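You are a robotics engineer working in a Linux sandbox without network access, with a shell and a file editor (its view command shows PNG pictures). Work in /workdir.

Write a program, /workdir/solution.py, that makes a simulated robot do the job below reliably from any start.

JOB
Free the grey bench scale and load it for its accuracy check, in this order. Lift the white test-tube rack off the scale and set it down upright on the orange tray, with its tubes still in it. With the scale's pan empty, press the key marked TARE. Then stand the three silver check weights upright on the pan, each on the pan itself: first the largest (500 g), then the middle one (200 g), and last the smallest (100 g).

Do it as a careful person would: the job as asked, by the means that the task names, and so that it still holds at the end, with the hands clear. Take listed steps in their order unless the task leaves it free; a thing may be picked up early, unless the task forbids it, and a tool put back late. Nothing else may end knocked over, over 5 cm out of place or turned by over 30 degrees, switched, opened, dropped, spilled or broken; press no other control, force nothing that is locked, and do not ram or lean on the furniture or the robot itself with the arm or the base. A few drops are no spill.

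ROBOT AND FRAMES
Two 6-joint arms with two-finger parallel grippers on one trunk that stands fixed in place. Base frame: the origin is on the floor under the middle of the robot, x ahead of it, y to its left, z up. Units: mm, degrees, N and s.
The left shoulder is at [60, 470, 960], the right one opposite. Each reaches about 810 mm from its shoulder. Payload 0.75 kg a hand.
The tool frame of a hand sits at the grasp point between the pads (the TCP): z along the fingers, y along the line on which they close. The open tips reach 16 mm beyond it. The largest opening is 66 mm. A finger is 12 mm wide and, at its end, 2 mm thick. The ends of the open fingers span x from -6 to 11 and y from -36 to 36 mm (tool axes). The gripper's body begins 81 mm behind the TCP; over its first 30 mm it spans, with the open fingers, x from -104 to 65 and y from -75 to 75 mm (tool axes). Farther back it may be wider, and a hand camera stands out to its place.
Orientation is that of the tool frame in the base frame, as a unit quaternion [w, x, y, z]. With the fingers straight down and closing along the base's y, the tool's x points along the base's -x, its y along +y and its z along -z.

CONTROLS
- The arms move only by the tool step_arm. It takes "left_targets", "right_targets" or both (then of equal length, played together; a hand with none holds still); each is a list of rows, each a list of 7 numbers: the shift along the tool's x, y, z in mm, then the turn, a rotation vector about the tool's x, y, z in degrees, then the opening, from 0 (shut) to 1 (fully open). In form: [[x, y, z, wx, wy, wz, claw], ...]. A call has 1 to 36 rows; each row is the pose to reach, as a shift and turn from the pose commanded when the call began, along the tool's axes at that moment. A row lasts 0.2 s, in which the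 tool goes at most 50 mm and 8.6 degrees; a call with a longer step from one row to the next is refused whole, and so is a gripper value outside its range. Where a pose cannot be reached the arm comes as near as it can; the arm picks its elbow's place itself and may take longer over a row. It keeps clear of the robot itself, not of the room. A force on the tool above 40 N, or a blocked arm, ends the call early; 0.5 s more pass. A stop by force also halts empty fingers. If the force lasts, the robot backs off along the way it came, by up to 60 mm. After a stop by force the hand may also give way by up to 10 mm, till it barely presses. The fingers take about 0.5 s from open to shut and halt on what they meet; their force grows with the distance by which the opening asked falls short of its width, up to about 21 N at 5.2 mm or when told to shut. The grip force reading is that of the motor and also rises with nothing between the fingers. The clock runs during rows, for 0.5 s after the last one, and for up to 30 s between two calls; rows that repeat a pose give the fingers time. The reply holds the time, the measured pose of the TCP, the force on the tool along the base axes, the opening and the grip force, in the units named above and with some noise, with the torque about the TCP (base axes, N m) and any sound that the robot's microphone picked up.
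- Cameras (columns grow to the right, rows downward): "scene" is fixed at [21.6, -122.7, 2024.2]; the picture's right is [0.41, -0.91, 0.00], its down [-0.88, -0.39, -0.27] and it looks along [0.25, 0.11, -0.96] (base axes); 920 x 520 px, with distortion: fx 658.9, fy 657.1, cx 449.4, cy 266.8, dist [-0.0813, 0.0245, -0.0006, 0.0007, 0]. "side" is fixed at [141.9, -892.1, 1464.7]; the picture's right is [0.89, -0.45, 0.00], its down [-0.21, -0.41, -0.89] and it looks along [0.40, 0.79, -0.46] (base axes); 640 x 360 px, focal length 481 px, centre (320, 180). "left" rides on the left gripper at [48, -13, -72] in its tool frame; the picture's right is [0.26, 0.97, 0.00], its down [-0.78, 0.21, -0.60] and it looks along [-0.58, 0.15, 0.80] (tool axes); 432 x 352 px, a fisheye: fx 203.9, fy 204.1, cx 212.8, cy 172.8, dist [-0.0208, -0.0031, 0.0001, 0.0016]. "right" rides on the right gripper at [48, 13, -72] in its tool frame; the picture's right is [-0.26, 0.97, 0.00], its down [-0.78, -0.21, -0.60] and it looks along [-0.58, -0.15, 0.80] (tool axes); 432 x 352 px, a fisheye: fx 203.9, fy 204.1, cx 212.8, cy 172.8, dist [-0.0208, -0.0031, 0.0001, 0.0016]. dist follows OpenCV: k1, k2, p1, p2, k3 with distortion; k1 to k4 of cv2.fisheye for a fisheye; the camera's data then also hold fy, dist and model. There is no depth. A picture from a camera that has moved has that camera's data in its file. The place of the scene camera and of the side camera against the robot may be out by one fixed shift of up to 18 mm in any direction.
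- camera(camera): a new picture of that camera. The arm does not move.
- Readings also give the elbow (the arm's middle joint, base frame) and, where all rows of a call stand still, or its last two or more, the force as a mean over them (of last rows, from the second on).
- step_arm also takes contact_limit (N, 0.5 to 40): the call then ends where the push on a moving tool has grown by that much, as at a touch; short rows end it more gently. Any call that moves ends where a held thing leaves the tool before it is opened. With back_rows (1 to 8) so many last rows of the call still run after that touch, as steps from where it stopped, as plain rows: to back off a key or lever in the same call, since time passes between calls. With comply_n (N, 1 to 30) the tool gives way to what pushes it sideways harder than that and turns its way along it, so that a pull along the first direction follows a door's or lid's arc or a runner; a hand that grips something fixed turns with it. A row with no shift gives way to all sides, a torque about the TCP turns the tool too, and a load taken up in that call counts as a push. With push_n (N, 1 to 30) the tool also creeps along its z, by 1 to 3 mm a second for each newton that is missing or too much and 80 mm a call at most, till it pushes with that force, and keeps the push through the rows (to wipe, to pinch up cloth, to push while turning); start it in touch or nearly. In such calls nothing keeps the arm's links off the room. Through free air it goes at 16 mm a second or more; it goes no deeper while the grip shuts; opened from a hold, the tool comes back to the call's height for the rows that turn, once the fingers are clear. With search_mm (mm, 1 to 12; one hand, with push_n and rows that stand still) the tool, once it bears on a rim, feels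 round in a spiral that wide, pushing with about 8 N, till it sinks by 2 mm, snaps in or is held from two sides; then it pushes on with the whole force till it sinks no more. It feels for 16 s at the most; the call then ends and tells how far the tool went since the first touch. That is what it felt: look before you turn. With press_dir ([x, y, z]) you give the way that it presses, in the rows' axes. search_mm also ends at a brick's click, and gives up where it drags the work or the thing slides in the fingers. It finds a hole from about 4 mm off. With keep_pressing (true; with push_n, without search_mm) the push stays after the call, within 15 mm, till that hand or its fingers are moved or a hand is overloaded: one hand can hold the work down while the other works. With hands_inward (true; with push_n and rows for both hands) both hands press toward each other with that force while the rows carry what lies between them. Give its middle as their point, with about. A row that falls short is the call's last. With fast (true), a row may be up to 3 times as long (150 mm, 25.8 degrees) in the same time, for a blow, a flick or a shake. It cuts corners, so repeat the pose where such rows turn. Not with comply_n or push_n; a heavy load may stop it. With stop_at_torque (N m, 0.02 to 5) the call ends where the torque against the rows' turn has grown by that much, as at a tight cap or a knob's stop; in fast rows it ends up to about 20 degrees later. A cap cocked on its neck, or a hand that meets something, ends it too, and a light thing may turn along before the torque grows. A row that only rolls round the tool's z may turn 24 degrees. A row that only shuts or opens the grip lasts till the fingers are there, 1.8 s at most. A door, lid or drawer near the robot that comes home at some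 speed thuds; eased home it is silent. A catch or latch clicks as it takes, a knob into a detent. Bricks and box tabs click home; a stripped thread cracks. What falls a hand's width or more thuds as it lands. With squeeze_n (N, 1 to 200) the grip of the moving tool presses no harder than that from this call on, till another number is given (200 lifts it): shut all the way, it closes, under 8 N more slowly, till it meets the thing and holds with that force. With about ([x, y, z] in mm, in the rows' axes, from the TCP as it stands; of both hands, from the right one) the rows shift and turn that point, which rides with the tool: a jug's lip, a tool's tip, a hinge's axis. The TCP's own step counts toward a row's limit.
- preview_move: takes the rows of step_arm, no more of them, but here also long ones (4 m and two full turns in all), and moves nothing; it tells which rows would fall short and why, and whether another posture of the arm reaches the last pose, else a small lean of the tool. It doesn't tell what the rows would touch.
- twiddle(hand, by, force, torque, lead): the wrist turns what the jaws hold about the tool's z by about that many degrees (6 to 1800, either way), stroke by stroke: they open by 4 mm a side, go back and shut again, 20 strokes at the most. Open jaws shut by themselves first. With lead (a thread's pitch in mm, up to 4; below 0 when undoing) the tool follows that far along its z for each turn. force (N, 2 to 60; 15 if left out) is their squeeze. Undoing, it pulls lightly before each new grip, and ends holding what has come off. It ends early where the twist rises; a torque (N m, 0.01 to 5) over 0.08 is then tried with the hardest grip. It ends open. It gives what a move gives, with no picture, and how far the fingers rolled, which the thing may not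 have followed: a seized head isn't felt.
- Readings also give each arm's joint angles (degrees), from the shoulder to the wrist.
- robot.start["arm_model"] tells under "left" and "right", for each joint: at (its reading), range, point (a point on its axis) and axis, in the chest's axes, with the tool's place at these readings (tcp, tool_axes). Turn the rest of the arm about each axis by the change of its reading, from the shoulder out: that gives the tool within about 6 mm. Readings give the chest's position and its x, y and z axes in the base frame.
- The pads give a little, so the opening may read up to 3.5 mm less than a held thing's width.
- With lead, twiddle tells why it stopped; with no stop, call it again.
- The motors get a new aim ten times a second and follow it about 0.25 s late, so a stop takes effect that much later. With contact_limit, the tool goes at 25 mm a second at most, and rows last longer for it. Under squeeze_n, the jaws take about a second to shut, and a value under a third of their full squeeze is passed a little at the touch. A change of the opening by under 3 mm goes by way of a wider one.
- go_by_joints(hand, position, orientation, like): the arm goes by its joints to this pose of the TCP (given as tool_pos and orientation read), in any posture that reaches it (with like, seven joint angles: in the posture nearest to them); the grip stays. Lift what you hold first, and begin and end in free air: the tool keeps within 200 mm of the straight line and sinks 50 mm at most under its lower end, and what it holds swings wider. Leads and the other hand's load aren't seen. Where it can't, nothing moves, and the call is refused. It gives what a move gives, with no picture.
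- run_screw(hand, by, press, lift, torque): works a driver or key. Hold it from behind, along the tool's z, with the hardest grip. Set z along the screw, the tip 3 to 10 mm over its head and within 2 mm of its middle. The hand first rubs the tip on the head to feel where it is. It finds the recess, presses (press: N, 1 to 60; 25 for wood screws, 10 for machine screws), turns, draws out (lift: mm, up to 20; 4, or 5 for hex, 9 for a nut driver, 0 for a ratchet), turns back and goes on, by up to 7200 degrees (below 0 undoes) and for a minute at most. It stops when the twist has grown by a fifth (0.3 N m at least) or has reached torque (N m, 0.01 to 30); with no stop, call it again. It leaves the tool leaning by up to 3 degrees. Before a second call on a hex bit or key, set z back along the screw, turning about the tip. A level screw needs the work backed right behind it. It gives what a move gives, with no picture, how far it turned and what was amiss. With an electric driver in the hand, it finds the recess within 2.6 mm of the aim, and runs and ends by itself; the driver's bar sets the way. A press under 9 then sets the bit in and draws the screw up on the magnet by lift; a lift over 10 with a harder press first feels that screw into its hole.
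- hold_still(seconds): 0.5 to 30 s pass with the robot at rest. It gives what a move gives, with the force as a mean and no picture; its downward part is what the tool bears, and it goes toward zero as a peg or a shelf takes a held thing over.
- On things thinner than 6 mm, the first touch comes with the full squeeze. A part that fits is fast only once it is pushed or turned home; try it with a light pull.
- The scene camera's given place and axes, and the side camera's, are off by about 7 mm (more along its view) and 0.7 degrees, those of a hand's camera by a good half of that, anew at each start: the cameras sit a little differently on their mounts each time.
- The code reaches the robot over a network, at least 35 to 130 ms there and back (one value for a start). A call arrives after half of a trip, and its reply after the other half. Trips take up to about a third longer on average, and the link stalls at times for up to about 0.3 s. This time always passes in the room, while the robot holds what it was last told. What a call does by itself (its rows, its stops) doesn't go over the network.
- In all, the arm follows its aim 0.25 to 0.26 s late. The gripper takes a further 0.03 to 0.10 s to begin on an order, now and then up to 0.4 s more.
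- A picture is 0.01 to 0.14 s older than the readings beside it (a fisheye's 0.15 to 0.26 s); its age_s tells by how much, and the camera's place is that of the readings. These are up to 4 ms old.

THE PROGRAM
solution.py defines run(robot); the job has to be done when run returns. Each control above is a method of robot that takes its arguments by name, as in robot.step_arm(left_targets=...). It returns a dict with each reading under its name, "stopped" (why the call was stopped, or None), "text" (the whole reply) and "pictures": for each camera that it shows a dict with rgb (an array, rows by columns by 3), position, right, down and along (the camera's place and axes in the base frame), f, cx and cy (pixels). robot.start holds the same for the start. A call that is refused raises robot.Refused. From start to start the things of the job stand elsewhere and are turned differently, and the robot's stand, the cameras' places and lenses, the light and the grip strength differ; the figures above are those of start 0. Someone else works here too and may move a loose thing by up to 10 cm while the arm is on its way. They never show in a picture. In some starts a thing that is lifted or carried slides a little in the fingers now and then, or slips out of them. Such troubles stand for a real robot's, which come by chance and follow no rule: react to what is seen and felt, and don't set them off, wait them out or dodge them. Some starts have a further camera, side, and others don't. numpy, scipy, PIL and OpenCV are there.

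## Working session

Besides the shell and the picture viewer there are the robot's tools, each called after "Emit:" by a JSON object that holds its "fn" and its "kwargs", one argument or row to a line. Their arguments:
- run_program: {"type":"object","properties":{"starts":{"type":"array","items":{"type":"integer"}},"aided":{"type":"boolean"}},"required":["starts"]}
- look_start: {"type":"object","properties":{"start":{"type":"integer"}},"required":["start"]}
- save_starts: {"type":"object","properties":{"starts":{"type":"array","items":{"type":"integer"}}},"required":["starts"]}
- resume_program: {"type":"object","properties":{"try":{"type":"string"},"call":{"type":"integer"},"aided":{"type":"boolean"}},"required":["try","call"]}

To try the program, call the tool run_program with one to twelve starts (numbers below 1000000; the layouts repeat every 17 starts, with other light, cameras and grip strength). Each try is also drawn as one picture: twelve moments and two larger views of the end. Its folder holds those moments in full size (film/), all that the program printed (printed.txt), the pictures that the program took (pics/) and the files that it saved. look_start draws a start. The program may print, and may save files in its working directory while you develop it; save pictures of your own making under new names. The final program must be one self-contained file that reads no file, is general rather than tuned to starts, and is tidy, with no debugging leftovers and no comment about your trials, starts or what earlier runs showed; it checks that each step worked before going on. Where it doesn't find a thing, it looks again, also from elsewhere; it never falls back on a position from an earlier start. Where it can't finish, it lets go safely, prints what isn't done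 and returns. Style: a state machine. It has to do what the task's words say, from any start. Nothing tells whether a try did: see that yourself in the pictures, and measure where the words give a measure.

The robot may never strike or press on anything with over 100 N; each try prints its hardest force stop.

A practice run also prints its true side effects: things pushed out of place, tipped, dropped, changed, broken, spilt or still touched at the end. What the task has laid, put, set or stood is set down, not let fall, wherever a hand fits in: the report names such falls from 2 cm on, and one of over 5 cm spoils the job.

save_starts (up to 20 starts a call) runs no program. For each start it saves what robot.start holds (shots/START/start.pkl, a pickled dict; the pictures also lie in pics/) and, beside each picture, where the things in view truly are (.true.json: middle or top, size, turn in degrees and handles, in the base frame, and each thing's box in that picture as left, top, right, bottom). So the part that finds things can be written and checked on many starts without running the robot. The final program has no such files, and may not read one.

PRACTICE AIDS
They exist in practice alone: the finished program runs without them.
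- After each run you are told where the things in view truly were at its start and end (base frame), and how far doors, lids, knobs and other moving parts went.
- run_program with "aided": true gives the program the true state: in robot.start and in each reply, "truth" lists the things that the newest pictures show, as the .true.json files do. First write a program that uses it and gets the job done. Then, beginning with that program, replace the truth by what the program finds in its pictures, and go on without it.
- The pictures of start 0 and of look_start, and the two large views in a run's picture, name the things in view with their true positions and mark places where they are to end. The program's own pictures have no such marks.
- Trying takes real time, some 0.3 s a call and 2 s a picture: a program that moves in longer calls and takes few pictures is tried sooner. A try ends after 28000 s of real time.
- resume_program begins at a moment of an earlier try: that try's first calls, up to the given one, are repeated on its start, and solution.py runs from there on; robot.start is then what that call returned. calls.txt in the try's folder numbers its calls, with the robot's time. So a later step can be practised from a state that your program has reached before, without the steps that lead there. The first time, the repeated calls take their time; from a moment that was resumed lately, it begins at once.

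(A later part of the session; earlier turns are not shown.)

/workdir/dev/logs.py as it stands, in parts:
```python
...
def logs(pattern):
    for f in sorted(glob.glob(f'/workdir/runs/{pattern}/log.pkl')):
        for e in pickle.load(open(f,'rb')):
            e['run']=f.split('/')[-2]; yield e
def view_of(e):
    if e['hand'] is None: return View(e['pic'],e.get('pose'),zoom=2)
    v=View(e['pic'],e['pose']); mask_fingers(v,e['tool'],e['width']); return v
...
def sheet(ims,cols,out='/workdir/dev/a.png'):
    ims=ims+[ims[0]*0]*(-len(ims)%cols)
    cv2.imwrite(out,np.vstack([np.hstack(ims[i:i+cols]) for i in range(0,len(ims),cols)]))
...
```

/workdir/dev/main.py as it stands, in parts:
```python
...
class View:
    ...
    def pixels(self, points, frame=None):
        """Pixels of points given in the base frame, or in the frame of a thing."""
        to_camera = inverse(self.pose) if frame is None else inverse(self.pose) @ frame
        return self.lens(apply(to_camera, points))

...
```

```bash
cd /workdir; cat dev/parts/n_room.py dev/parts/o_find.py
```

```text
# ---------------------------------------------------------------- what is known of the bench

BENCH = 850.0
BENCH_DEPTH = 392.0
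PAN_TOP = 961.0
PAN_HALF = np.array([105.0, 140.0])
TRAY_HALF = np.array([103.2, 154.2])
TRAY_RIM = 869.0
TRAY_FLOOR = 853.0
KEY = shift(-181, -69, -57) @ turn(0, -35, 0)  # the face of the TARE key in the frame of the pan
SCALE_BLOCK = (-200, -147, BENCH - PAN_TOP), (122, 147, -14)
RACK_BLOCK = (-64, -123, -RACK_HEIGHT), (64, 123, 0)
TUBES_BLOCK = RACK_BLOCK[0], (64, 123, 55)  # the rack with its tubes
WEIGHTS = {"large": (37.0, 69.0), "middle": (27.0, 51.0), "small": (21.0, 40.0)}  # diameter and height


def weight_block(size):
    diameter, height = WEIGHTS[size]
    return (-diameter / 2, -diameter / 2, 0), (diameter / 2, diameter / 2, height)


def lying(size, yaw):
    """The pose of a weight on its side, with its knob toward a yaw and the middle of its body over the origin."""
    diameter, height = WEIGHTS[size]
    return level(0, 0, diameter / 2, yaw) @ turn(0, 90, 0) @ shift(0, 0, -0.4 * height)


def stands(weight):
    return tilt_of(weight) < 45


def at_rest(weight):
    """A weight's pose with its axis set plumb or level."""
    if stands(weight):
        return shift(*weight[:3, 3])
    return level(*weight[:3, 3], yaw_of(weight @ turn(0, -90, 0))) @ turn(0, 90, 0)


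def turned_about(size, weight, yaws):
    """Poses of a lying weight as it is turned about its middle."""
    middle = apply(weight, [0, 0, 0.4 * WEIGHTS[size][1]])
    return np.array([level(*middle, yaw) @ shift(*-middle) @ weight for yaw in yaws])


class Room:
    """The poses of the things as last seen; None or missing where they are not known."""

    def __init__(self):
        self.pan = self.tray = self.rack = None
        self.weights = {}
        self.front = None  # x of the bench's front edge

    def solids(self, without=()):
        """Everything that a hand has to keep off, as convex solids."""
        origin = (0, 0, 0)
        if self.front is None:
            return [block_planes(shift(0, 0, 1090), origin, origin)[2:3], block_planes(shift(520, 0, 0), origin, origin)[3:4]]
        back = shift(self.front + BENCH_DEPTH, 0, BENCH)
        slope = block_planes(self.pan @ KEY, origin, origin)[2]
        named = {"bench": block_planes(back, origin, origin)[2:3],
                 "frame": block_planes(back, origin, origin)[3:4],
                 "switch box": block_planes(back, (-30, -2000, 250), (50, 2000, 342)),
                 "scale": np.vstack([block_planes(self.pan, *SCALE_BLOCK), slope]),
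                 "pan": block_planes(self.pan, (*-PAN_HALF, -30), (*PAN_HALF, 0))}
        if self.tray is not None:
            named["tray"] = block_planes(self.tray, (*-TRAY_HALF, -50), (*TRAY_HALF, 0))
        if self.rack is not None:
            named["rack"] = block_planes(self.rack, *TUBES_BLOCK)
        named.update({size: block_planes(place, *weight_block(size)) for size, place in self.weights.items()})
        return [planes for name, planes in named.items() if name not in without]

    def hazard(self, points):
        """How bad it would be to lose a load at points: by its fall, and by what is near."""
        beside = (np.abs(apply(inverse(self.pan), points)[..., :2]) - PAN_HALF).max(-1)
        factor = 1 + np.maximum(self.front + 120 - points[..., 0], 0) / 50 + 1.5 * (np.abs(beside - 25) < 45)
        if self.rack_on_tray():
            factor += 3 * (np.abs(apply(inverse(self.tray), points)[..., :2]) < TRAY_HALF + 10).all(-1)
        else:
            for weight in self.weights.values():
                factor += 3 * np.clip(3 - np.linalg.norm((points - weight[:3, 3])[..., :2], axis=-1) / 60, 0, 1)
        return factor * (np.abs(points[..., 2] - np.interp(beside, [-25, 0], [PAN_TOP, BENCH])) + 20) / 100

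    def bench_points(self, step, margin=8):
        """Points all over the bench on both sides of the scale, a margin off its edges, the scale and the tray."""
        points = lattice(self.front + np.arange(margin, BENCH_DEPTH - margin, step),
                         self.pan[1, 3] + np.arange(-620, 620, step), [BENCH]).reshape(-1, 3)
        for frame, (low, high) in ((self.pan, SCALE_BLOCK), (self.tray, (-TRAY_HALF, TRAY_HALF))):
            local = apply(inverse(frame), points)[:, :2]
            points = points[((local + margin < low[:2]) | (local - margin > high[:2])).any(1)]
        return points

    def pan_points(self, step):
        return apply(self.pan, lattice(*[np.arange(-half, half, step) for half in PAN_HALF], [0]).reshape(-1, 3))

    def beds(self):
        """The two poses in which the rack stands in the middle of the tray."""
        return [self.tray @ level(0, 0, TRAY_FLOOR + RACK_HEIGHT - TRAY_RIM, yaw) for yaw in (0, 180)]

    def rack_on_tray(self):
        if self.rack is None or self.tray is None:
            return False
        corners = apply(inverse(self.beds()[0]) @ self.rack, lattice([-1, 1], [-1, 1], [0]) * [*RACK_HALF, 0])
        return bool((np.abs(corners) < [*TRAY_HALF - 10, 12]).all())

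    def bears_rack(self):
        """Whether the rack stands firmly on the pan, or lower down."""
        x, y, z = apply(inverse(self.pan), self.rack[:3, 3])
        on_pan = abs(z - RACK_HEIGHT) < 8 and (np.abs([x, y]) < PAN_HALF - 20).all()
        return tilt_of(self.rack) < 4 and on_pan or self.rack[2, 3] < TRAY_RIM + RACK_HEIGHT

    def on_pan(self, size):
        """Whether a weight stands upright on the pan."""
        if size not in self.weights or not stands(self.weights[size]):
            return False
        foot = (inverse(self.pan) @ self.weights[size])[:3, 3]
        return bool((np.abs(foot) < [*PAN_HALF - WEIGHTS[size][0] / 2, 10]).all())


# ---------------------------------------------------------------- finding the tray
# Its frame lies in the middle of its rim, with y along its length.

TRAY_CORNER = 20.0


def tray_outline(tray):
    arcs = [apply(shift(*(TRAY_HALF - TRAY_CORNER) * signs, -2) @ turn(0, 0, 90 * k + angle), [TRAY_CORNER, 0, 0])
            for k, signs in enumerate([(1, 1), (-1, 1), (-1, -1), (1, -1)]) for angle in (0, 30, 60, 90)]
    return apply(tray, polygon(arcs, 10))


def orangeness(view):
    red, green, blue = np.moveaxis(view.rgb, -1, 0)
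    return np.clip((red - blue) / (red + 25), 0, 0.65) * (green > blue - 10)


def track_tray(view, guess, sigma, needed):
    """The pose of the tray near a guess, or None. So many of its two directions have to show, and all in view to agree."""
    edges = Edges(view, orangeness(view), 0.015)
    tray = edges.refine(tray_outline, guess, sigma, [14, 7, 3])
    runs = np.abs(unit(np.diff(tray_outline(np.eye(4)), axis=1)[:, 0]))
    agreement, share = np.transpose([edges.match(tray_outline(tray)[runs[:, axis] > 0.5]) for axis in (0, 1)])
    return tray if (agreement > 0.25).sum() >= max(needed, (share > 0.04).sum()) else None


def tray_stamp(x, y):
    outside = np.maximum(x - TRAY_HALF[0], y - TRAY_HALF[1])
    return np.select([outside < -24, outside < 0, outside < 20], [0.2, 1, -1])


def locate_tray(view, plane, half, sigma):
    """The pose of the tray anywhere on a part of a plane, or None."""
    flat, seen, places = flattened(view, orangeness(view), plane, half, 4)
    score, place = best_stamp(np.clip(flat / 0.15 - 1, -0.5, 1) * seen, places, tray_stamp, np.arange(-90, 90, 3))
    return track_tray(view, plane @ place, sigma, 2) if score > 0.2 else None


# ---------------------------------------------------------------- finding the scale
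# It is known by the panel with its keys. Its frame lies in the middle of the pan's top.

PANEL = np.concatenate([rectangle(-16, 64.3, -49.8, 195, -2.5, 12),  # the label
                        rectangle(-9, 9, -20, 20, 0, 7)[:, ::-1],  # TARE
                        rectangle(-9, 9, 123, 164, 0, 8)[:, ::-1],  # ON/OFF
                        rectangle(22.5, 65, 7.5, 136.5, -1, 12)[:, ::-1],  # the display
                        rectangle(65.5, 76.7, 10, 134.5, -1.5, 12)])  # the lamps


def panel_outline(key):
    return apply(key, PANEL)


def panel_guesses(view, plane, half, depth):
    """Sets of poses of the TARE key: one for each spot that has its teal, or the green of the middle lamp."""
    red, green, blue = np.moveaxis(view.rgb, -1, 0)
    for hue, mark in ((np.minimum(green, blue) - red, np.zeros(3)), (green - np.maximum(red, blue), np.array([71, 72, -1.5]))):
        marks = moved(plane, KEY[:3, :3] @ mark)
        flat, seen, places = flattened(view, hue / (green + 15), marks, half, 2)
        tint = ndimage.gaussian_filter(flat * seen, 4)
        peaks = np.flatnonzero((tint == ndimage.maximum_filter(tint, 15)) & (tint > 0.03))
        turned = np.array([turn(0, 0, yaw) @ pose(KEY[:3, :3]) @ shift(*-mark) for yaw in np.arange(-30, 31, 2)])
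        for spot in apply(marks, places.reshape(-1, 3)[peaks[np.argsort(-tint.flat[peaks])[:20]]]):
            nearer = np.arange(-2 * depth, 2 * depth + 1, 5)[:, None] * unit(spot - view.pose[:3, 3])
            shifts = lattice([-4, 0, 4], np.arange(-9, 10, 3), [0]).reshape(-1, 1, 3) + nearer
            yield moved(turned[:, None], spot + shifts.reshape(-1, 3)).reshape(-1, 4, 4)


def locate_scale(view, plane, half, sigma):
    """The pose of the scale whose TARE key lies near a plane, or None."""
    edges, rough, found = Edges(view, np.sqrt(view.grey), 0.1), [], [(0.3, None)]
    for keys in panel_guesses(view, plane, half, sigma[2]):
        scores = np.multiply(*edges.match(carried(keys, PANEL[::2])))
        rough.append((scores.max(), keys[scores.argmax()]))
    for _, key in sorted(rough, key=lambda f: -f[0])[:4]:
        key = edges.refine(panel_outline, key, sigma, [6, 4, 2.5, 2])
        agreement, share = edges.match(panel_outline(key))
        found.append((agreement * np.sqrt(share), key @ inverse(KEY)))
    return max(found, key=lambda f: f[0])[1]


def locate_front(view, pan):
    """The x of the bench's front edge, where it is brighter than the floor, or None."""
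    line = rectangle(0, 1, -600, 600, 0, 15)[-80:]
    frames = np.array([level(x, pan[1, 3], BENCH, yaw) for x in pan[0, 3] + np.arange(-320, -120) for yaw in np.linspace(-1.5, 1.5, 13)])
    agreement, _ = Edges(view, np.sqrt(view.grey), 0.4).match(carried(frames, line))
    return frames[agreement.argmax()][0, 3] if agreement.max() > 0.25 else None


# ---------------------------------------------------------------- finding the weights
# The frame of a weight lies in the middle of its foot, with z along its axis.


def weight_outline(size, frames, eye):
    """The lines that a weight shows from an eye, for an array of its poses; hidden pieces have no length."""
    diameter, height = WEIGHTS[size]
    foot, axis = frames[..., None, :3, 3], frames[..., None, :3, 2]
    above = ((eye - foot) * axis).sum(-1, keepdims=True)
    aside = eye - foot - above * axis
    out = unit(aside)
    across = np.cross(axis, out)

    def line(radius, z, angles):
        points = foot + height * z * axis + diameter * radius * (np.cos(angles) * out + np.sin(angles) * across)
        return np.stack([points[..., :-1, :], points[..., 1:, :]], -2)

    limb = np.arccos(np.minimum(diameter / 2 / (np.linalg.norm(aside, axis=-1, keepdims=True) + 1e-6), 1))
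    front, around = np.linspace(-1, 1, 9)[:, None] * limb, np.linspace(-np.pi, np.pi, 17)[:, None]
    shoulder = line(0.485, 0.755, around)
    middles = shoulder.mean(-2)
    at_knob = middles + (eye - middles) * 0.155 * height / np.maximum(above - 0.755 * height, 1)
    hidden = np.linalg.norm(at_knob - foot - 0.91 * height * axis, axis=-1) < 0.4 * diameter
    shoulder[hidden] = middles[hidden][:, None]
    sides = [line(0.5, np.linspace(0.02, 0.7, 7)[:, None], side * limb) for side in (-1, 1)]
    return np.concatenate([*sides, line(0.5, 0, front), shoulder, line(0.36, 0.95, around), line(0.36, 0.87, front)], -3)


def rate_weight(edges, size, frames):
    """How well each of many poses of a weight is borne out by the edges."""
    scores = []
    for chunk in np.array_split(frames, len(frames) // 500 + 1):
        agreement, share = edges.match(weight_outline(size, chunk, edges.view.pose[:3, 3]))
        scores.append(agreement * np.sqrt(share))
    return np.concatenate(scores)


def weight_candidates(edges, size, frames, spread, count):
    """The scores and refined poses of the best few of many poses of a weight, each at another place.

    The spread tells how unsure they are along the bench, in height and in tilt."""
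    along, up, tilt = spread
    diameter, height = WEIGHTS[size]
    busy = cv2.blur(np.linalg.norm(edges.field, axis=-1), (9, 9))
    frames = frames[edges.view.sample(busy, edges.view.pixels(carried(frames, np.array([0, 0, 0.8 * height])))) > 0.12]
    scores, found = rate_weight(edges, size, frames), []
    while len(found) < count and scores.max(initial=0) > 0:
        best = frames[scores.argmax()]
        scores[np.linalg.norm((frames - best)[:, :3, 3], axis=1) < diameter] = 0
        sigma = [along, along, up, tilt, tilt, 0.01] if stands(best) else [up, along, along, 5, tilt, 0.01]
        best = edges.refine(lambda t: weight_outline(size, t, edges.view.pose[:3, 3]), best, sigma, [3, 2])
        found.append((rate_weight(edges, size, best[None])[0], best))
    return found


def weight_edges(view):
    return Edges(view, np.sqrt(view.grey), 0.05, signed=False)


def locate_weight(view, size, guess, reach, least):
    """The pose of a weight in a hand's picture, or None if no weight or one of another size is there."""
    edges, steps = weight_edges(view), np.arange(-reach, reach + 0.1, 1.5)
    guesses = guess[None] if stands(guess) else turned_about(size, guess, np.add.outer([0, 180], range(-14, 15, 7)).flat)
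    frames = moved(guesses[:, None], lattice(steps, steps, [-4, 0, 4]).reshape(-1, 3)).reshape(-1, 4, 4)
    score, found = max(weight_candidates(edges, size, frames, (3, 2, 1.5), 2) + [(least, None)], key=lambda f: f[0])
    if found is None:
        return None
    frames = frames[np.linalg.norm((frames - found)[:, :2, 3], axis=1) < 20]
    rivals = [rate_weight(edges, other, frames).max(initial=0) for other in WEIGHTS if other != size]
    return found if score > max(rivals) else None


def sight_weights(view, frames, misses):
    """The weights seen from afar, by size; frames holds each one's possible poses, and misses the places tried in vain."""
    edges, options = weight_edges(view), []
    for size in frames:
        options.append([(0.25, size, None)])
        for score, place in weight_candidates(edges, size, frames[size], (2, 0.1, 0.1), 6):
            tried = sum(name == size and gap(place, other)[0] < 15 for name, other in misses)
            options[-1].append((score - 0.08 * tried, size, place))

    def apart(a, b):
        first, second = (unit(apply(place, [0, 0, 0.6 * WEIGHTS[size][1]]) - view.pose[:3, 3]) for _, size, place in (a, b))
        return np.linalg.norm(first - second) * gap(view.pose, a[2])[0] > 0.45 * (WEIGHTS[a[1]][0] + WEIGHTS[b[1]][0])

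    for choice in sorted(itertools.product(*options), key=lambda choice: -sum(option[0] for option in choice)):
        seen = [option for option in choice if option[2] is not None]
        if all(apart(a, b) for a, b in itertools.combinations(seen, 2)):
            return {size: place for _, size, place in seen}
```

```bash
cd /workdir; cat runs/020_start44/printed.txt | head -60; cat runs/020_start44/trace.txt | tail -60; cat dev/t_nw.py; cat dev/logs.py; cat dev/wrap.py
```

```text
[104] take_weight: the large weight is not where it was seen
[134] survey: not found: large
[152] take_weight: the large weight is out of reach
[172] take_weight: the large weight is out of reach
[200] survey: not found: large
[227] survey: not found: large
[254] survey: not found: large
[281] survey: not found: large
[308] survey: not found: large
[335] survey: not found: large
[362] survey: not found: large
[389] survey: not found: large
Not done: standing the large weight on the pan, standing the middle weight on the pan, standing the small weight on the pan
calls 390
survey@0 take_rack@3 take_rack@7 take_rack@9 carry_rack@34 set_rack@43 survey@59 press_tare@71 survey@83 take_weight@101 recover@104 survey@105 recover@134 survey@134 take_weight@152 recover@152 survey@152 take_weight@172 recover@172 survey@172 recover@200 survey@200 recover@227 survey@227 recover@254 survey@254 recover@281 survey@281 recover@308 survey@308 recover@335 survey@335 recover@362 survey@362 give_up@389
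[('tray', 1.7), ('scale', 2.8), ('rack 62', 3.2), ('rack 25', 3.3), ('key', 3.3)]from logs import *
import re,sys
ims=[]
for f in sorted(glob.glob(f'/workdir/runs/{sys.argv[1]}/printed.txt')):
    run=f.split('/')[-2]
    for n,size in re.findall(r'\[(\d+)\] take_weight: the (\w+) weight is not where',open(f).read())[:2]:
        e=[e for e in logs(run) if e['n']==int(n)][0]; v=view_of(e); w=e['room']['weights'][size]
        t=e['truth'][size+' check weight']; tw=np.array(t['centre'])+e['room']['pan'][:3,3]-e['truth']['scale pan']['top']
        print(run,n,size,'known',w[:3,3],'truth',tw,t.get('tilt'))
        im=e['pic']['rgb'][:,:,::-1].copy()
        for p in v.pixels(weight_outline(size,w,v.pose[:3,3])[:,0]): cv2.circle(im,tuple(int(a) for a in p),1,(0,0,255),-1)
        cv2.putText(im,f"{run} {n} {size}",(4,16),0,.5,(0,255,255),1); ims.append(im)
sheet(ims,min(4,len(ims)))
import sys,pickle,glob; sys.path.insert(0,'/workdir/dev')
from main import *
np.set_printoptions(precision=1,suppress=True,linewidth=200)
def logs(pattern):
    for f in sorted(glob.glob(f'/workdir/runs/{pattern}/log.pkl')):
        for e in pickle.load(open(f,'rb')):
            e['run']=f.split('/')[-2]; yield e
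def view_of(e):
    if e['hand'] is None: return View(e['pic'],e.get('pose'),zoom=2)
    v=View(e['pic'],e['pose']); mask_fingers(v,e['tool'],e['width']); return v
def crop(v,c,half,k):
    g=lattice(np.arange(-half[1],half[1],1/k)+c[1],np.arange(-half[0],half[0],1/k)+c[0])[...,::-1]
    return cv2.remap(v.rgb,g.astype(np.float32),None,cv2.INTER_CUBIC).clip(0,255).astype(np.uint8)[:,:,::-1].copy()
def draw(im,px,c,half,k,col=(0,0,255),r=1):
    for p in px.reshape(-1,2): cv2.circle(im,tuple(int(a) for a in np.round((p-c+half)*k)),r,col,-1)
def sheet(ims,cols,out='/workdir/dev/a.png'):
    ims=ims+[ims[0]*0]*(-len(ims)%cols)
    cv2.imwrite(out,np.vstack([np.hstack(ims[i:i+cols]) for i in range(0,len(ims),cols)]))
def show(run,ns,cols=4,w=432):
    ims=[]
    for e in logs(run):
        if e['n'] in ns or e['tag'] in ns:
            im=e['pic']['rgb'][:,:,::-1]
            if e['hand'] is None:
                v=view_of(e); P=e['truth'].get('scale pan'); c=v.pixels(np.array(P['top'])-[0,0,60]) if P else np.array([920,520]); im=crop(v,c,(432,352),.5)
            im=im.copy(); cv2.putText(im,f"{e['n']} {e['tag']}",(4,16),0,.5,(0,255,255),1); ims.append(cv2.resize(im,(w,w*352//432)))
    sheet(ims,min(cols,len(ims)))
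def steps(run): return pickle.load(open(f'/workdir/runs/{run}/steps.pkl','rb'))
"""dev wrapper: runs main.Job unchanged, logging pictures (and truth, when aided) for offline study"""
import sys,pickle,time,traceback; sys.path.insert(0,'/workdir/dev')
import main
from main import *
LOG=[]; TH={}; N=[0]; STATE=['']; STEPS=[]
def note(rep):
    for t in rep.get('truth') or []: TH[t['name']]=t
import json,os,copy
CFG=json.load(open('/workdir/dev/cfg.json')); JOB=[None]; SNAP={}
def sabotage(s,k):
    """dev only: lets the load go part way through a carry"""
    job=JOB[0]; (key,rows),=k.items(); h=job.holder
    todo=CFG.get('drop',{})
    if h is None or STATE[0] not in('carry_weight','carry_rack') or len(rows)<9: return
    name=h.load.name+('_'+h.name if h.load.name=='rack' else '')
    if name not in todo: return
    f=todo.pop(name)
    if f<0: f=np.random.default_rng(int(abs(sum(s.start['left_joint angles'])+sum(s.start['right_tool_pos']))*100)+len(name)+int(-f)).uniform(.2,.75)
    i=int(len(rows)*f); print('  sabotage',name,'call',N[0]+1,'row',i,'of',len(rows))
    for r in rows[i:i+2]: r[6]=min(1,(h.width+9)/66)
class Rob:
    def __init__(s,r): s.r=r; s.start=r.start; s.Refused=r.Refused; note(r.start)
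    def step_arm(s,**k):
        sabotage(s,k)
        r=s.r.step_arm(**k); N[0]+=1
        STEPS.append(dict(n=N[0],state=STATE[0],**{a:b for a,b in r.items() if a not in('pictures','truth')}))
        if r.get('heard') and STATE[0]!='press_tare': print('  !',N[0],STATE[0],r['heard'])
        if 'short' in r['text'] or 'would meet' in r['text']: print('  !',N[0],STATE[0],[l[:110] for l in r['text'].split('\n') if 'short' in l or 'would meet' in l][:1])
        return r
    def camera(s,**k):
        r=s.r.camera(**k); N[0]+=1; note(r); s.pic=r['pictures'][k['camera']]; return r
class Old:
    def __init__(s,r): s.start=pickle.load(open('/workdir/shots/0/start.pkl','rb'))
def snap(job,name):
    rb=job.link.robot; job.link.robot=None; bd=job.backdrop
    if bd is not None:
        job.backdrop=copy.copy(bd); job.backdrop.rgb=job.backdrop.clear=None; job.backdrop.grey=bd.grey.astype(np.uint8)
    SNAP[N[0]]=(name,pickle.dumps(job)); job.link.robot=rb; job.backdrop=bd
def run(robot):
    rb=Rob(robot); first=None
    if CFG.get('resume'):
        run_,n=CFG['resume']; first,blob=pickle.load(open(f'/workdir/runs/{run_}/snap.pkl','rb'))[n]
        job=pickle.loads(blob); job.link.robot=rb; N[0]=n
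        if 'left_tool_pos' in robot.start: job.link.readings=robot.start
        rb.start=job.link.readings
        for k,v in vars(Job(Old(run_))).items():
            if k not in vars(job): setattr(job,k,v)
    else: job=Job(rb); pickle.dump(robot.start,open('start.pkl','wb'))
    JOB[0]=job
    import copy
    def entry(**k): LOG.append(dict(tag=STATE[0],pic=rb.pic,truth=dict(TH),n=N[0],room=copy.deepcopy(vars(job.room)),**k))
    look=Hand.look; scene=Job.scene_view
    def look2(h,*a,**k):
        v=look(h,*a,**k); entry(hand=h.name,pose=v.pose,tool=h.tool,width=h.width,load=copy.deepcopy(h.load and vars(h.load)),bias=h.bias.copy(),shoulder=h.shoulder.copy()); return v
    learn=Hand.learn; ls=main.least_squares
    def learn2(h,name,*a):
        def ls2(*a,**k): r=ls(*a,**k); MIS.append((name,round(float(np.abs(r.fun).max()),1))); return r
        main.least_squares=ls2
        try: return learn(h,name,*a)
        finally: main.least_squares=ls
    Hand.learn=learn2; MIS=[]
    def scene2(j):
        v=scene(j); entry(hand=None,pose=v.pose); return v
    Hand.look=look2; Job.scene_view=scene2; trace=[]
    def wrap_state(name):
        f=getattr(Job,name)
        def g(j):
            STATE[0]=name; snap(j,name); trace.append(f'{name}@{N[0]}')
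            try: return f(j)
            except Trouble: print(f'[{N[0]}]',end=' '); raise
            except ValueError: print(traceback.format_exc()[-600:]); raise
        g.__name__=name; setattr(Job,name,g); return name,f
    old=[wrap_state(n) for n in dir(Job) if n in ('survey take_rack carry_rack pass_rack set_rack find_tray press_tare take_weight carry_weight set_weight recover give_up start_over').split()]
    try:
        if first:
            sv=Job.survey; once=[getattr(job,first)]
            def survey(): del job.survey; return once[0]
            job.survey=survey
        job.run()
    except Exception: print(traceback.format_exc()[-900:])
    finally:
        Hand.look=look; Job.scene_view=scene; Hand.learn=learn
        for n,f in old: setattr(Job,n,f)
    print('calls',N[0]); open('trace.txt','w').write(' '.join(trace)+'\n'+str(MIS))
    pickle.dump(SNAP,open('snap.pkl','wb')); pickle.dump(LOG,open('log.pkl','wb')); pickle.dump(STEPS,open('steps.pkl','wb'))
```

```bash
cd /workdir; python dev/t_nw.py '020_start44'; cat > dev/x.py <<'E'
from logs import *
for e in logs('020_start44'):
    if e['n']>175: break
    t=e['truth']
    print(e['n'],e['tag'],e['hand'],{k:np.round(v[:3,3]) for k,v in e['room']['weights'].items()},e['room']['front'], None if e['room']['pan'] is None else e['room']['pan'][:3,3], {k[:5]:np.round(v['centre']) for k,v in t.items() if 'weight' in k}, t['scale pan']['top'])
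E
python dev/x.py
```

```text
020_start44 104 large known [626.3 -13.7 850. ] truth [323.  297.2 884. ] 0
3 survey None {} None None {'large': array([321., 301., 884.]), 'middl': array([663., 322., 875.]), 'small': array([364., 845., 870.])} [480.0, 501.0, 961.0]
5 take_rack left {'large': array([324., 299., 850.]), 'middle': array([665., 322., 850.]), 'small': array([364., 841., 850.])} 304.00946718882335 [482.  497.2 961. ] {'large': array([321., 301., 884.]), 'middl': array([663., 322., 875.]), 'small': array([364., 845., 870.])} [480.0, 501.0, 961.0]
7 take_rack None {'large': array([324., 299., 850.]), 'middle': array([665., 322., 850.]), 'small': array([364., 841., 850.])} 304.00946718882335 [482.  497.2 961. ] {'large': array([321., 301., 884.]), 'middl': array([663., 322., 875.]), 'small': array([364., 845., 870.])} [480.0, 501.0, 961.0]
9 take_rack left {'large': array([324., 299., 850.]), 'middle': array([665., 322., 850.]), 'small': array([364., 841., 850.])} 304.00946718882335 [482.  497.2 961. ] {'large': array([321., 301., 884.]), 'middl': array([663., 322., 875.]), 'small': array([364., 845., 870.])} [480.0, 501.0, 961.0]
12 take_rack left {'large': array([324., 299., 850.]), 'middle': array([665., 322., 850.]), 'small': array([364., 841., 850.])} 304.00946718882335 [482.  497.2 961. ] {'large': array([321., 301., 884.]), 'middl': array([663., 322., 875.]), 'small': array([364., 845., 870.])} [480.0, 501.0, 961.0]
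19 take_rack left {'large': array([324., 299., 850.]), 'middle': array([665., 322., 850.]), 'small': array([364., 841., 850.])} 304.00946718882335 [482.  497.2 961. ] {'large': array([321., 301., 884.]), 'middl': array([663., 322., 875.]), 'small': array([364., 845., 870.])} [480.0, 501.0, 961.0]
21 take_rack left {'large': array([324., 299., 850.]), 'middle': array([665., 322., 850.]), 'small': array([364., 841., 850.])} 304.00946718882335 [482.  497.2 961. ] {'large': array([321., 301., 884.]), 'middl': array([663., 322., 875.]), 'small': array([364., 845., 870.])} [480.0, 501.0, 961.0]
23 take_rack left {'large': array([324., 299., 850.]), 'middle': array([665., 322., 850.]), 'small': array([364., 841., 850.])} 304.00946718882335 [482.  497.2 961. ] {'large': array([321., 301., 884.]), 'middl': array([663., 322., 875.]), 'small': array([364., 845., 870.])} [480.0, 501.0, 961.0]
26 take_rack left {'large': array([324., 299., 850.]), 'middle': array([665., 322., 850.]), 'small': array([364., 841., 850.])} 304.00946718882335 [482.  497.2 961. ] {'large': array([321., 301., 884.]), 'middl': array([663., 322., 875.]), 'small': array([364., 845., 870.])} [480.0, 501.0, 961.0]
33 take_rack left {'large': array([324., 299., 850.]), 'middle': array([665., 322., 850.]), 'small': array([364., 841., 850.])} 304.00946718882335 [482.  497.2 961. ] {'large': array([321., 301., 884.]), 'middl': array([663., 322., 875.]), 'small': array([364., 845., 870.])} [480.0, 501.0, 961.0]
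35 carry_rack left {'large': array([324., 299., 850.]), 'middle': array([665., 322., 850.]), 'small': array([364., 841., 850.])} 304.00946718882335 [482.  497.2 961. ] {'large': array([321., 301., 884.]), 'middl': array([663., 322., 875.]), 'small': array([364., 845., 870.])} [480.0, 501.0, 961.0]
44 set_rack None {'large': array([324., 299., 850.]), 'middle': array([665., 322., 850.]), 'small': array([364., 841., 850.])} 304.00946718882335 [482.  497.2 961. ] {'large': array([321., 301., 884.]), 'middl': array([663., 322., 875.]), 'small': array([364., 845., 870.])} [480.0, 501.0, 961.0]
45 set_rack left {'large': array([324., 299., 850.]), 'middle': array([665., 322., 850.]), 'small': array([364., 841., 850.])} 304.00946718882335 [482.  497.2 961. ] {'large': array([321., 301., 884.]), 'middl': array([663., 322., 875.]), 'small': array([364., 845., 870.])} [480.0, 501.0, 961.0]
47 set_rack left {'large': array([324., 299., 850.]), 'middle': array([665., 322., 850.]), 'small': array([364., 841., 850.])} 304.00946718882335 [482.  497.2 961. ] {'large': array([321., 301., 884.]), 'middl': array([663., 322., 875.]), 'small': array([364., 845., 870.])} [480.0, 501.0, 961.0]
51 set_rack left {'large': array([324., 299., 850.]), 'middle': array([665., 322., 850.]), 'small': array([364., 841., 850.])} 304.00946718882335 [482.  497.2 961. ] {'large': array([321., 301., 884.]), 'middl': array([663., 322., 875.]), 'small': array([364., 845., 870.])} [480.0, 501.0, 961.0]
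59 set_rack left {'large': array([324., 299., 850.]), 'middle': array([665., 322., 850.]), 'small': array([364., 841., 850.])} 304.00946718882335 [482.  497.2 961. ] {'large': array([321., 301., 884.]), 'middl': array([663., 322., 875.]), 'small': array([364., 845., 870.])} [480.0, 501.0, 961.0]
62 survey None {'large': array([324., 299., 850.]), 'middle': array([665., 322., 850.]), 'small': array([364., 841., 850.])} 304.00946718882335 [482.  497.2 961. ] {'large': array([321., 301., 884.]), 'middl': array([663., 322., 875.]), 'small': array([364., 845., 870.])} [480.0, 501.0, 961.0]
63 survey None {'large': array([324., 299., 850.]), 'middle': array([665., 322., 850.]), 'small': array([364., 841., 850.])} 304.00946718882335 [482.  497.2 961. ] {'large': array([321., 301., 884.]), 'middl': array([663., 322., 875.]), 'small': array([364., 845., 870.])} [480.0, 501.0, 961.0]
65 survey left {'large': array([324., 299., 850.]), 'middle': array([665., 322., 850.]), 'small': array([364., 841., 850.])} 304.00946718882335 [482.  497.2 961. ] {'large': array([321., 301., 884.]), 'middl': array([663., 322., 875.]), 'small': array([364., 845., 870.])} [480.0, 501.0, 961.0]
67 survey left {'large': array([324., 299., 850.]), 'middle': array([665., 322., 850.]), 'small': array([364., 841., 850.])} 304.00946718882335 [482.  497.2 961. ] {'large': array([321., 301., 884.]), 'middl': array([663., 322., 875.]), 'small': array([364., 845., 870.])} [480.0, 501.0, 961.0]
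69 survey left {'large': array([324., 299., 850.]), 'middle': array([665., 322., 850.]), 'small': array([364., 841., 850.])} 304.00946718882335 [482.  497.2 961. ] {'large': array([321., 301., 884.]), 'middl': array([663., 322., 875.]), 'small': array([364., 845., 870.])} [480.0, 501.0, 961.0]
71 survey left {'large': array([324., 299., 850.]), 'middle': array([665., 322., 850.]), 'small': array([364., 841., 850.])} 304.00946718882335 [482.  497.2 961. ] {'large': array([321., 301., 884.]), 'middl': array([663., 322., 875.]), 'small': array([364., 845., 870.])} [480.0, 501.0, 961.0]
73 press_tare left {'large': array([324., 299., 850.]), 'middle': array([665., 322., 850.]), 'small': array([366., 846., 850.])} 304.00946718882335 [482.  497.2 961. ] {'large': array([321., 301., 884.]), 'middl': array([663., 322., 875.]), 'small': array([364., 845., 870.])} [480.0, 501.0, 961.0]
86 survey None {'large': array([324., 299., 850.]), 'middle': array([665., 322., 850.]), 'small': array([366., 846., 850.])} 304.00946718882335 [482.  497.2 961. ] {'large': array([321., 301., 884.]), 'middl': array([663., 322., 875.]), 'small': array([364., 845., 870.])} [480.0, 501.0, 961.0]
87 survey None {'large': array([324., 299., 850.]), 'middle': array([665., 322., 850.]), 'small': array([366., 846., 850.])} 304.00946718882335 [482.  497.2 961. ] {'large': array([321., 301., 884.]), 'middl': array([663., 322., 875.]), 'small': array([364., 845., 870.])} [480.0, 501.0, 961.0]
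89 survey left {'large': array([324., 299., 850.]), 'middle': array([665., 322., 850.]), 'small': array([366., 846., 850.])} 304.00946718882335 [482.  497.2 961. ] {'large': array([321., 301., 884.]), 'middl': array([663., 322., 875.]), 'small': array([364., 845., 870.])} [480.0, 501.0, 961.0]
91 survey left {'large': array([324., 299., 850.]), 'middle': array([665., 322., 850.]), 'small': array([366., 846., 850.])} 304.00946718882335 [482.  497.2 961. ] {'large': array([321., 301., 884.]), 'middl': array([663., 322., 875.]), 'small': array([364., 845., 870.])} [480.0, 501.0, 961.0]
93 survey left {'large': array([324., 299., 850.]), 'middle': array([665., 322., 850.]), 'small': array([366., 846., 850.])} 304.00946718882335 [482.  497.2 961. ] {'large': array([321., 301., 884.]), 'middl': array([663., 322., 875.]), 'small': array([364., 845., 870.])} [480.0, 501.0, 961.0]
95 survey left {'large': array([324., 299., 850.]), 'middle': array([665., 322., 850.]), 'small': array([366., 846., 850.])} 304.00946718882335 [482.  497.2 961. ] {'large': array([321., 301., 884.]), 'middl': array([663., 322., 875.]), 'small': array([364., 845., 870.])} [480.0, 501.0, 961.0]
97 survey left {'large': array([324., 299., 850.]), 'middle': array([665., 322., 850.]), 'small': array([366., 846., 850.])} 304.00946718882335 [482.  497.2 961. ] {'large': array([321., 301., 884.]), 'middl': array([663., 322., 875.]), 'small': array([364., 845., 870.])} [480.0, 501.0, 961.0]
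99 survey left {'large': array([324., 299., 850.]), 'middle': array([665., 322., 850.]), 'small': array([366., 845., 850.])} 304.00946718882335 [482.  497.2 961. ] {'large': array([321., 301., 884.]), 'middl': array([663., 322., 875.]), 'small': array([364., 845., 870.])} [480.0, 501.0, 961.0]
101 survey left {'large': array([324., 299., 850.]), 'middle': array([670., 320., 850.]), 'small': array([366., 845., 850.])} 304.00946718882335 [482.  497.2 961. ] {'large': array([321., 301., 884.]), 'middl': array([663., 322., 875.]), 'small': array([364., 845., 870.])} [480.0, 501.0, 961.0]
104 take_weight left {'large': array([626., -14., 850.]), 'middle': array([670., 320., 850.]), 'small': array([366., 845., 850.])} 304.00946718882335 [482.  497.2 961. ] {'large': array([321., 301., 884.]), 'middl': array([663., 322., 875.]), 'small': array([364., 845., 870.])} [480.0, 501.0, 961.0]
109 survey None {'large': array([626., -14., 850.]), 'middle': array([670., 320., 850.]), 'small': array([366., 845., 850.])} 304.00946718882335 [482.  497.2 961. ] {'large': array([321., 301., 884.]), 'middl': array([663., 322., 875.]), 'small': array([364., 845., 870.])} [480.0, 501.0, 961.0]
110 survey None {'large': array([626., -14., 850.]), 'middle': array([670., 320., 850.]), 'small': array([366., 845., 850.])} 304.00946718882335 [482.  497.2 961. ] {'large': array([321., 301., 884.]), 'middl': array([663., 322., 875.]), 'small': array([364., 845., 870.])} [480.0, 501.0, 961.0]
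113 survey right {'large': array([626., -14., 850.]), 'middle': array([670., 320., 850.]), 'small': array([366., 845., 850.])} 304.00946718882335 [482.  497.2 961. ] {'large': array([321., 301., 884.]), 'middl': array([663., 322., 875.]), 'small': array([364., 845., 870.])} [480.0, 501.0, 961.0]
117 survey left {'large': array([626., -14., 850.]), 'middle': array([670., 320., 850.]), 'small': array([366., 845., 850.])} 304.00946718882335 [482.  497.2 961. ] {'large': array([321., 301., 884.]), 'middl': array([663., 322., 875.]), 'small': array([364., 845., 870.])} [480.0, 501.0, 961.0]
119 survey left {'large': array([626., -14., 850.]), 'middle': array([670., 320., 850.]), 'small': array([366., 845., 850.])} 304.00946718882335 [482.  497.2 961. ] {'large': array([321., 301., 884.]), 'middl': array([663., 322., 875.]), 'small': array([364., 845., 870.])} [480.0, 501.0, 961.0]
121 survey left {'large': array([626., -14., 850.]), 'middle': array([670., 320., 850.]), 'small': array([366., 845., 850.])} 304.00946718882335 [482.  497.2 961. ] {'large': array([321., 301., 884.]), 'middl': array([663., 322., 875.]), 'small': array([364., 845., 870.])} [480.0, 501.0, 961.0]
123 survey left {'large': array([626., -14., 850.]), 'middle': array([670., 320., 850.]), 'small': array([366., 845., 850.])} 304.00946718882335 [482.  497.2 961. ] {'large': array([321., 301., 884.]), 'middl': array([663., 322., 875.]), 'small': array([364., 845., 870.])} [480.0, 501.0, 961.0]
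125 survey left {'large': array([626., -14., 850.]), 'middle': array([670., 320., 850.]), 'small': array([366., 847., 850.])} 304.00946718882335 [482.  497.2 961. ] {'large': array([321., 301., 884.]), 'middl': array([663., 322., 875.]), 'small': array([364., 845., 870.])} [480.0, 501.0, 961.0]
127 survey left {'large': array([626., -14., 850.]), 'middle': array([669., 320., 850.]), 'small': array([366., 847., 850.])} 304.00946718882335 [482.  497.2 961. ] {'large': array([321., 301., 884.]), 'middl': array([663., 322., 875.]), 'small': array([364., 845., 870.])} [480.0, 501.0, 961.0]
129 survey left {'large': array([626., -14., 850.]), 'middle': array([669., 320., 850.]), 'small': array([366., 847., 850.])} 304.00946718882335 [482.  497.2 961. ] {'large': array([321., 301., 884.]), 'middl': array([663., 322., 875.]), 'small': array([364., 845., 870.])} [480.0, 501.0, 961.0]
132 survey left {'large': array([626., -14., 850.]), 'middle': array([669., 320., 850.]), 'small': array([366., 847., 850.])} 304.00946718882335 [482.  497.2 961. ] {'large': array([321., 301., 884.]), 'middl': array([663., 322., 875.]), 'small': array([364., 845., 870.])} [480.0, 501.0, 961.0]
134 survey left {'large': array([626., -14., 850.]), 'middle': array([669., 320., 850.]), 'small': array([366., 847., 850.])} 304.00946718882335 [482.  497.2 961. ] {'large': array([321., 301., 884.]), 'middl': array([663., 322., 875.]), 'small': array([364., 845., 870.])} [480.0, 501.0, 961.0]
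136 survey None {'middle': array([669., 320., 850.]), 'small': array([366., 847., 850.])} 304.00946718882335 [482.  497.2 961. ] {'large': array([321., 301., 884.]), 'middl': array([663., 322., 875.]), 'small': array([364., 845., 870.])} [480.0, 501.0, 961.0]
137 survey None {'middle': array([669., 320., 850.]), 'small': array([366., 847., 850.])} 304.00946718882335 [482.  497.2 961. ] {'large': array([321., 301., 884.]), 'middl': array([663., 322., 875.]), 'small': array([364., 845., 870.])} [480.0, 501.0, 961.0]
140 survey right {'middle': array([669., 320., 850.]), 'small': array([366., 847., 850.])} 304.00946718882335 [482.  497.2 961. ] {'large': array([321., 301., 884.]), 'middl': array([663., 322., 875.]), 'small': array([364., 845., 870.])} [480.0, 501.0, 961.0]
144 survey left {'middle': array([669., 320., 850.]), 'small': array([366., 847., 850.])} 304.00946718882335 [482.  497.2 961. ] {'large': array([321., 301., 884.]), 'middl': array([663., 322., 875.]), 'small': array([364., 845., 870.])} [480.0, 501.0, 961.0]
146 survey left {'middle': array([669., 320., 850.]), 'small': array([366., 847., 850.])} 304.00946718882335 [482.  497.2 961. ] {'large': array([321., 301., 884.]), 'middl': array([663., 322., 875.]), 'small': array([364., 845., 870.])} [480.0, 501.0, 961.0]
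148 survey left {'middle': array([669., 320., 850.]), 'small': array([366., 847., 850.])} 304.00946718882335 [482.  497.2 961. ] {'large': array([321., 301., 884.]), 'middl': array([663., 322., 875.]), 'small': array([364., 845., 870.])} [480.0, 501.0, 961.0]
150 survey left {'middle': array([669., 320., 850.]), 'small': array([366., 847., 850.])} 304.00946718882335 [482.  497.2 961. ] {'large': array([321., 301., 884.]), 'middl': array([663., 322., 875.]), 'small': array([364., 845., 870.])} [480.0, 501.0, 961.0]
152 survey left {'middle': array([669., 320., 850.]), 'small': array([366., 846., 850.])} 304.00946718882335 [482.  497.2 961. ] {'large': array([321., 301., 884.]), 'middl': array([663., 322., 875.]), 'small': array([364., 845., 870.])} [480.0, 501.0, 961.0]
154 survey None {'middle': array([670., 320., 850.]), 'small': array([366., 846., 850.]), 'large': array([668., 278., 868.])} 304.00946718882335 [482.  497.2 961. ] {'large': array([321., 301., 884.]), 'middl': array([663., 322., 875.]), 'small': array([364., 845., 870.])} [480.0, 501.0, 961.0]
155 survey None {'middle': array([670., 320., 850.]), 'small': array([366., 846., 850.]), 'large': array([668., 278., 868.])} 304.00946718882335 [482.  497.2 961. ] {'large': array([321., 301., 884.]), 'middl': array([663., 322., 875.]), 'small': array([364., 845., 870.])} [480.0, 501.0, 961.0]
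158 survey right {'middle': array([670., 320., 850.]), 'small': array([366., 846., 850.]), 'large': array([668., 278., 868.])} 304.00946718882335 [482.  497.2 961. ] {'large': array([321., 301., 884.]), 'middl': array([663., 322., 875.]), 'small': array([364., 845., 870.])} [480.0, 501.0, 961.0]
162 survey left {'middle': array([670., 320., 850.]), 'small': array([366., 846., 850.]), 'large': array([668., 278., 868.])} 304.00946718882335 [482.  497.2 961. ] {'large': array([321., 301., 884.]), 'middl': array([663., 322., 875.]), 'small': array([364., 845., 870.])} [480.0, 501.0, 961.0]
164 survey left {'middle': array([670., 320., 850.]), 'small': array([366., 846., 850.]), 'large': array([668., 278., 868.])} 304.00946718882335 [482.  497.2 961. ] {'large': array([321., 301., 884.]), 'middl': array([663., 322., 875.]), 'small': array([364., 845., 870.])} [480.0, 501.0, 961.0]
166 survey left {'middle': array([670., 320., 850.]), 'small': array([366., 846., 850.]), 'large': array([668., 278., 868.])} 304.00946718882335 [482.  497.2 961. ] {'large': array([321., 301., 884.]), 'middl': array([663., 322., 875.]), 'small': array([364., 845., 870.])} [480.0, 501.0, 961.0]
168 survey left {'middle': array([670., 320., 850.]), 'small': array([366., 846., 850.]), 'large': array([668., 278., 868.])} 304.00946718882335 [482.  497.2 961. ] {'large': array([321., 301., 884.]), 'middl': array([663., 322., 875.]), 'small': array([364., 845., 870.])} [480.0, 501.0, 961.0]
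170 survey left {'middle': array([670., 320., 850.]), 'small': array([366., 846., 850.]), 'large': array([668., 278., 868.])} 304.00946718882335 [482.  497.2 961. ] {'large': array([321., 301., 884.]), 'middl': array([663., 322., 875.]), 'small': array([364., 845., 870.])} [480.0, 501.0, 961.0]
172 survey left {'middle': array([670., 320., 850.]), 'small': array([366., 846., 850.]), 'large': array([668., 278., 868.])} 304.00946718882335 [482.  497.2 961. ] {'large': array([321., 301., 884.]), 'middl': array([663., 322., 875.]), 'small': array([364., 845., 870.])} [480.0, 501.0, 961.0]
175 survey None {'middle': array([670., 320., 850.]), 'small': array([366., 846., 850.]), 'large': array([ 586., -115.,  850.])} 304.00946718882335 [482.  497.2 961. ] {'large': array([321., 301., 884.]), 'middl': array([663., 322., 875.]), 'small': array([364., 845., 870.])} [480.0, 501.0, 961.0]
```

```bash
cd /workdir; cat > dev/x.py <<'E'
from logs import *
ims=[]
for e in logs('020_start44'):
    if e['n'] in (3,62,86,109):
        v=view_of(e); im=e['pic']['rgb'][:,:,::-1].copy()
        p=v.pixels(np.array([324,299,880.]))/2
        cv2.circle(im,tuple(int(a) for a in p),18,(0,0,255),1); cv2.putText(im,str(e['n']),(4,16),0,.6,(0,255,255),1); ims.append(im)
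sheet(ims,2)
E
python dev/x.py
```

```text
(no output)
```

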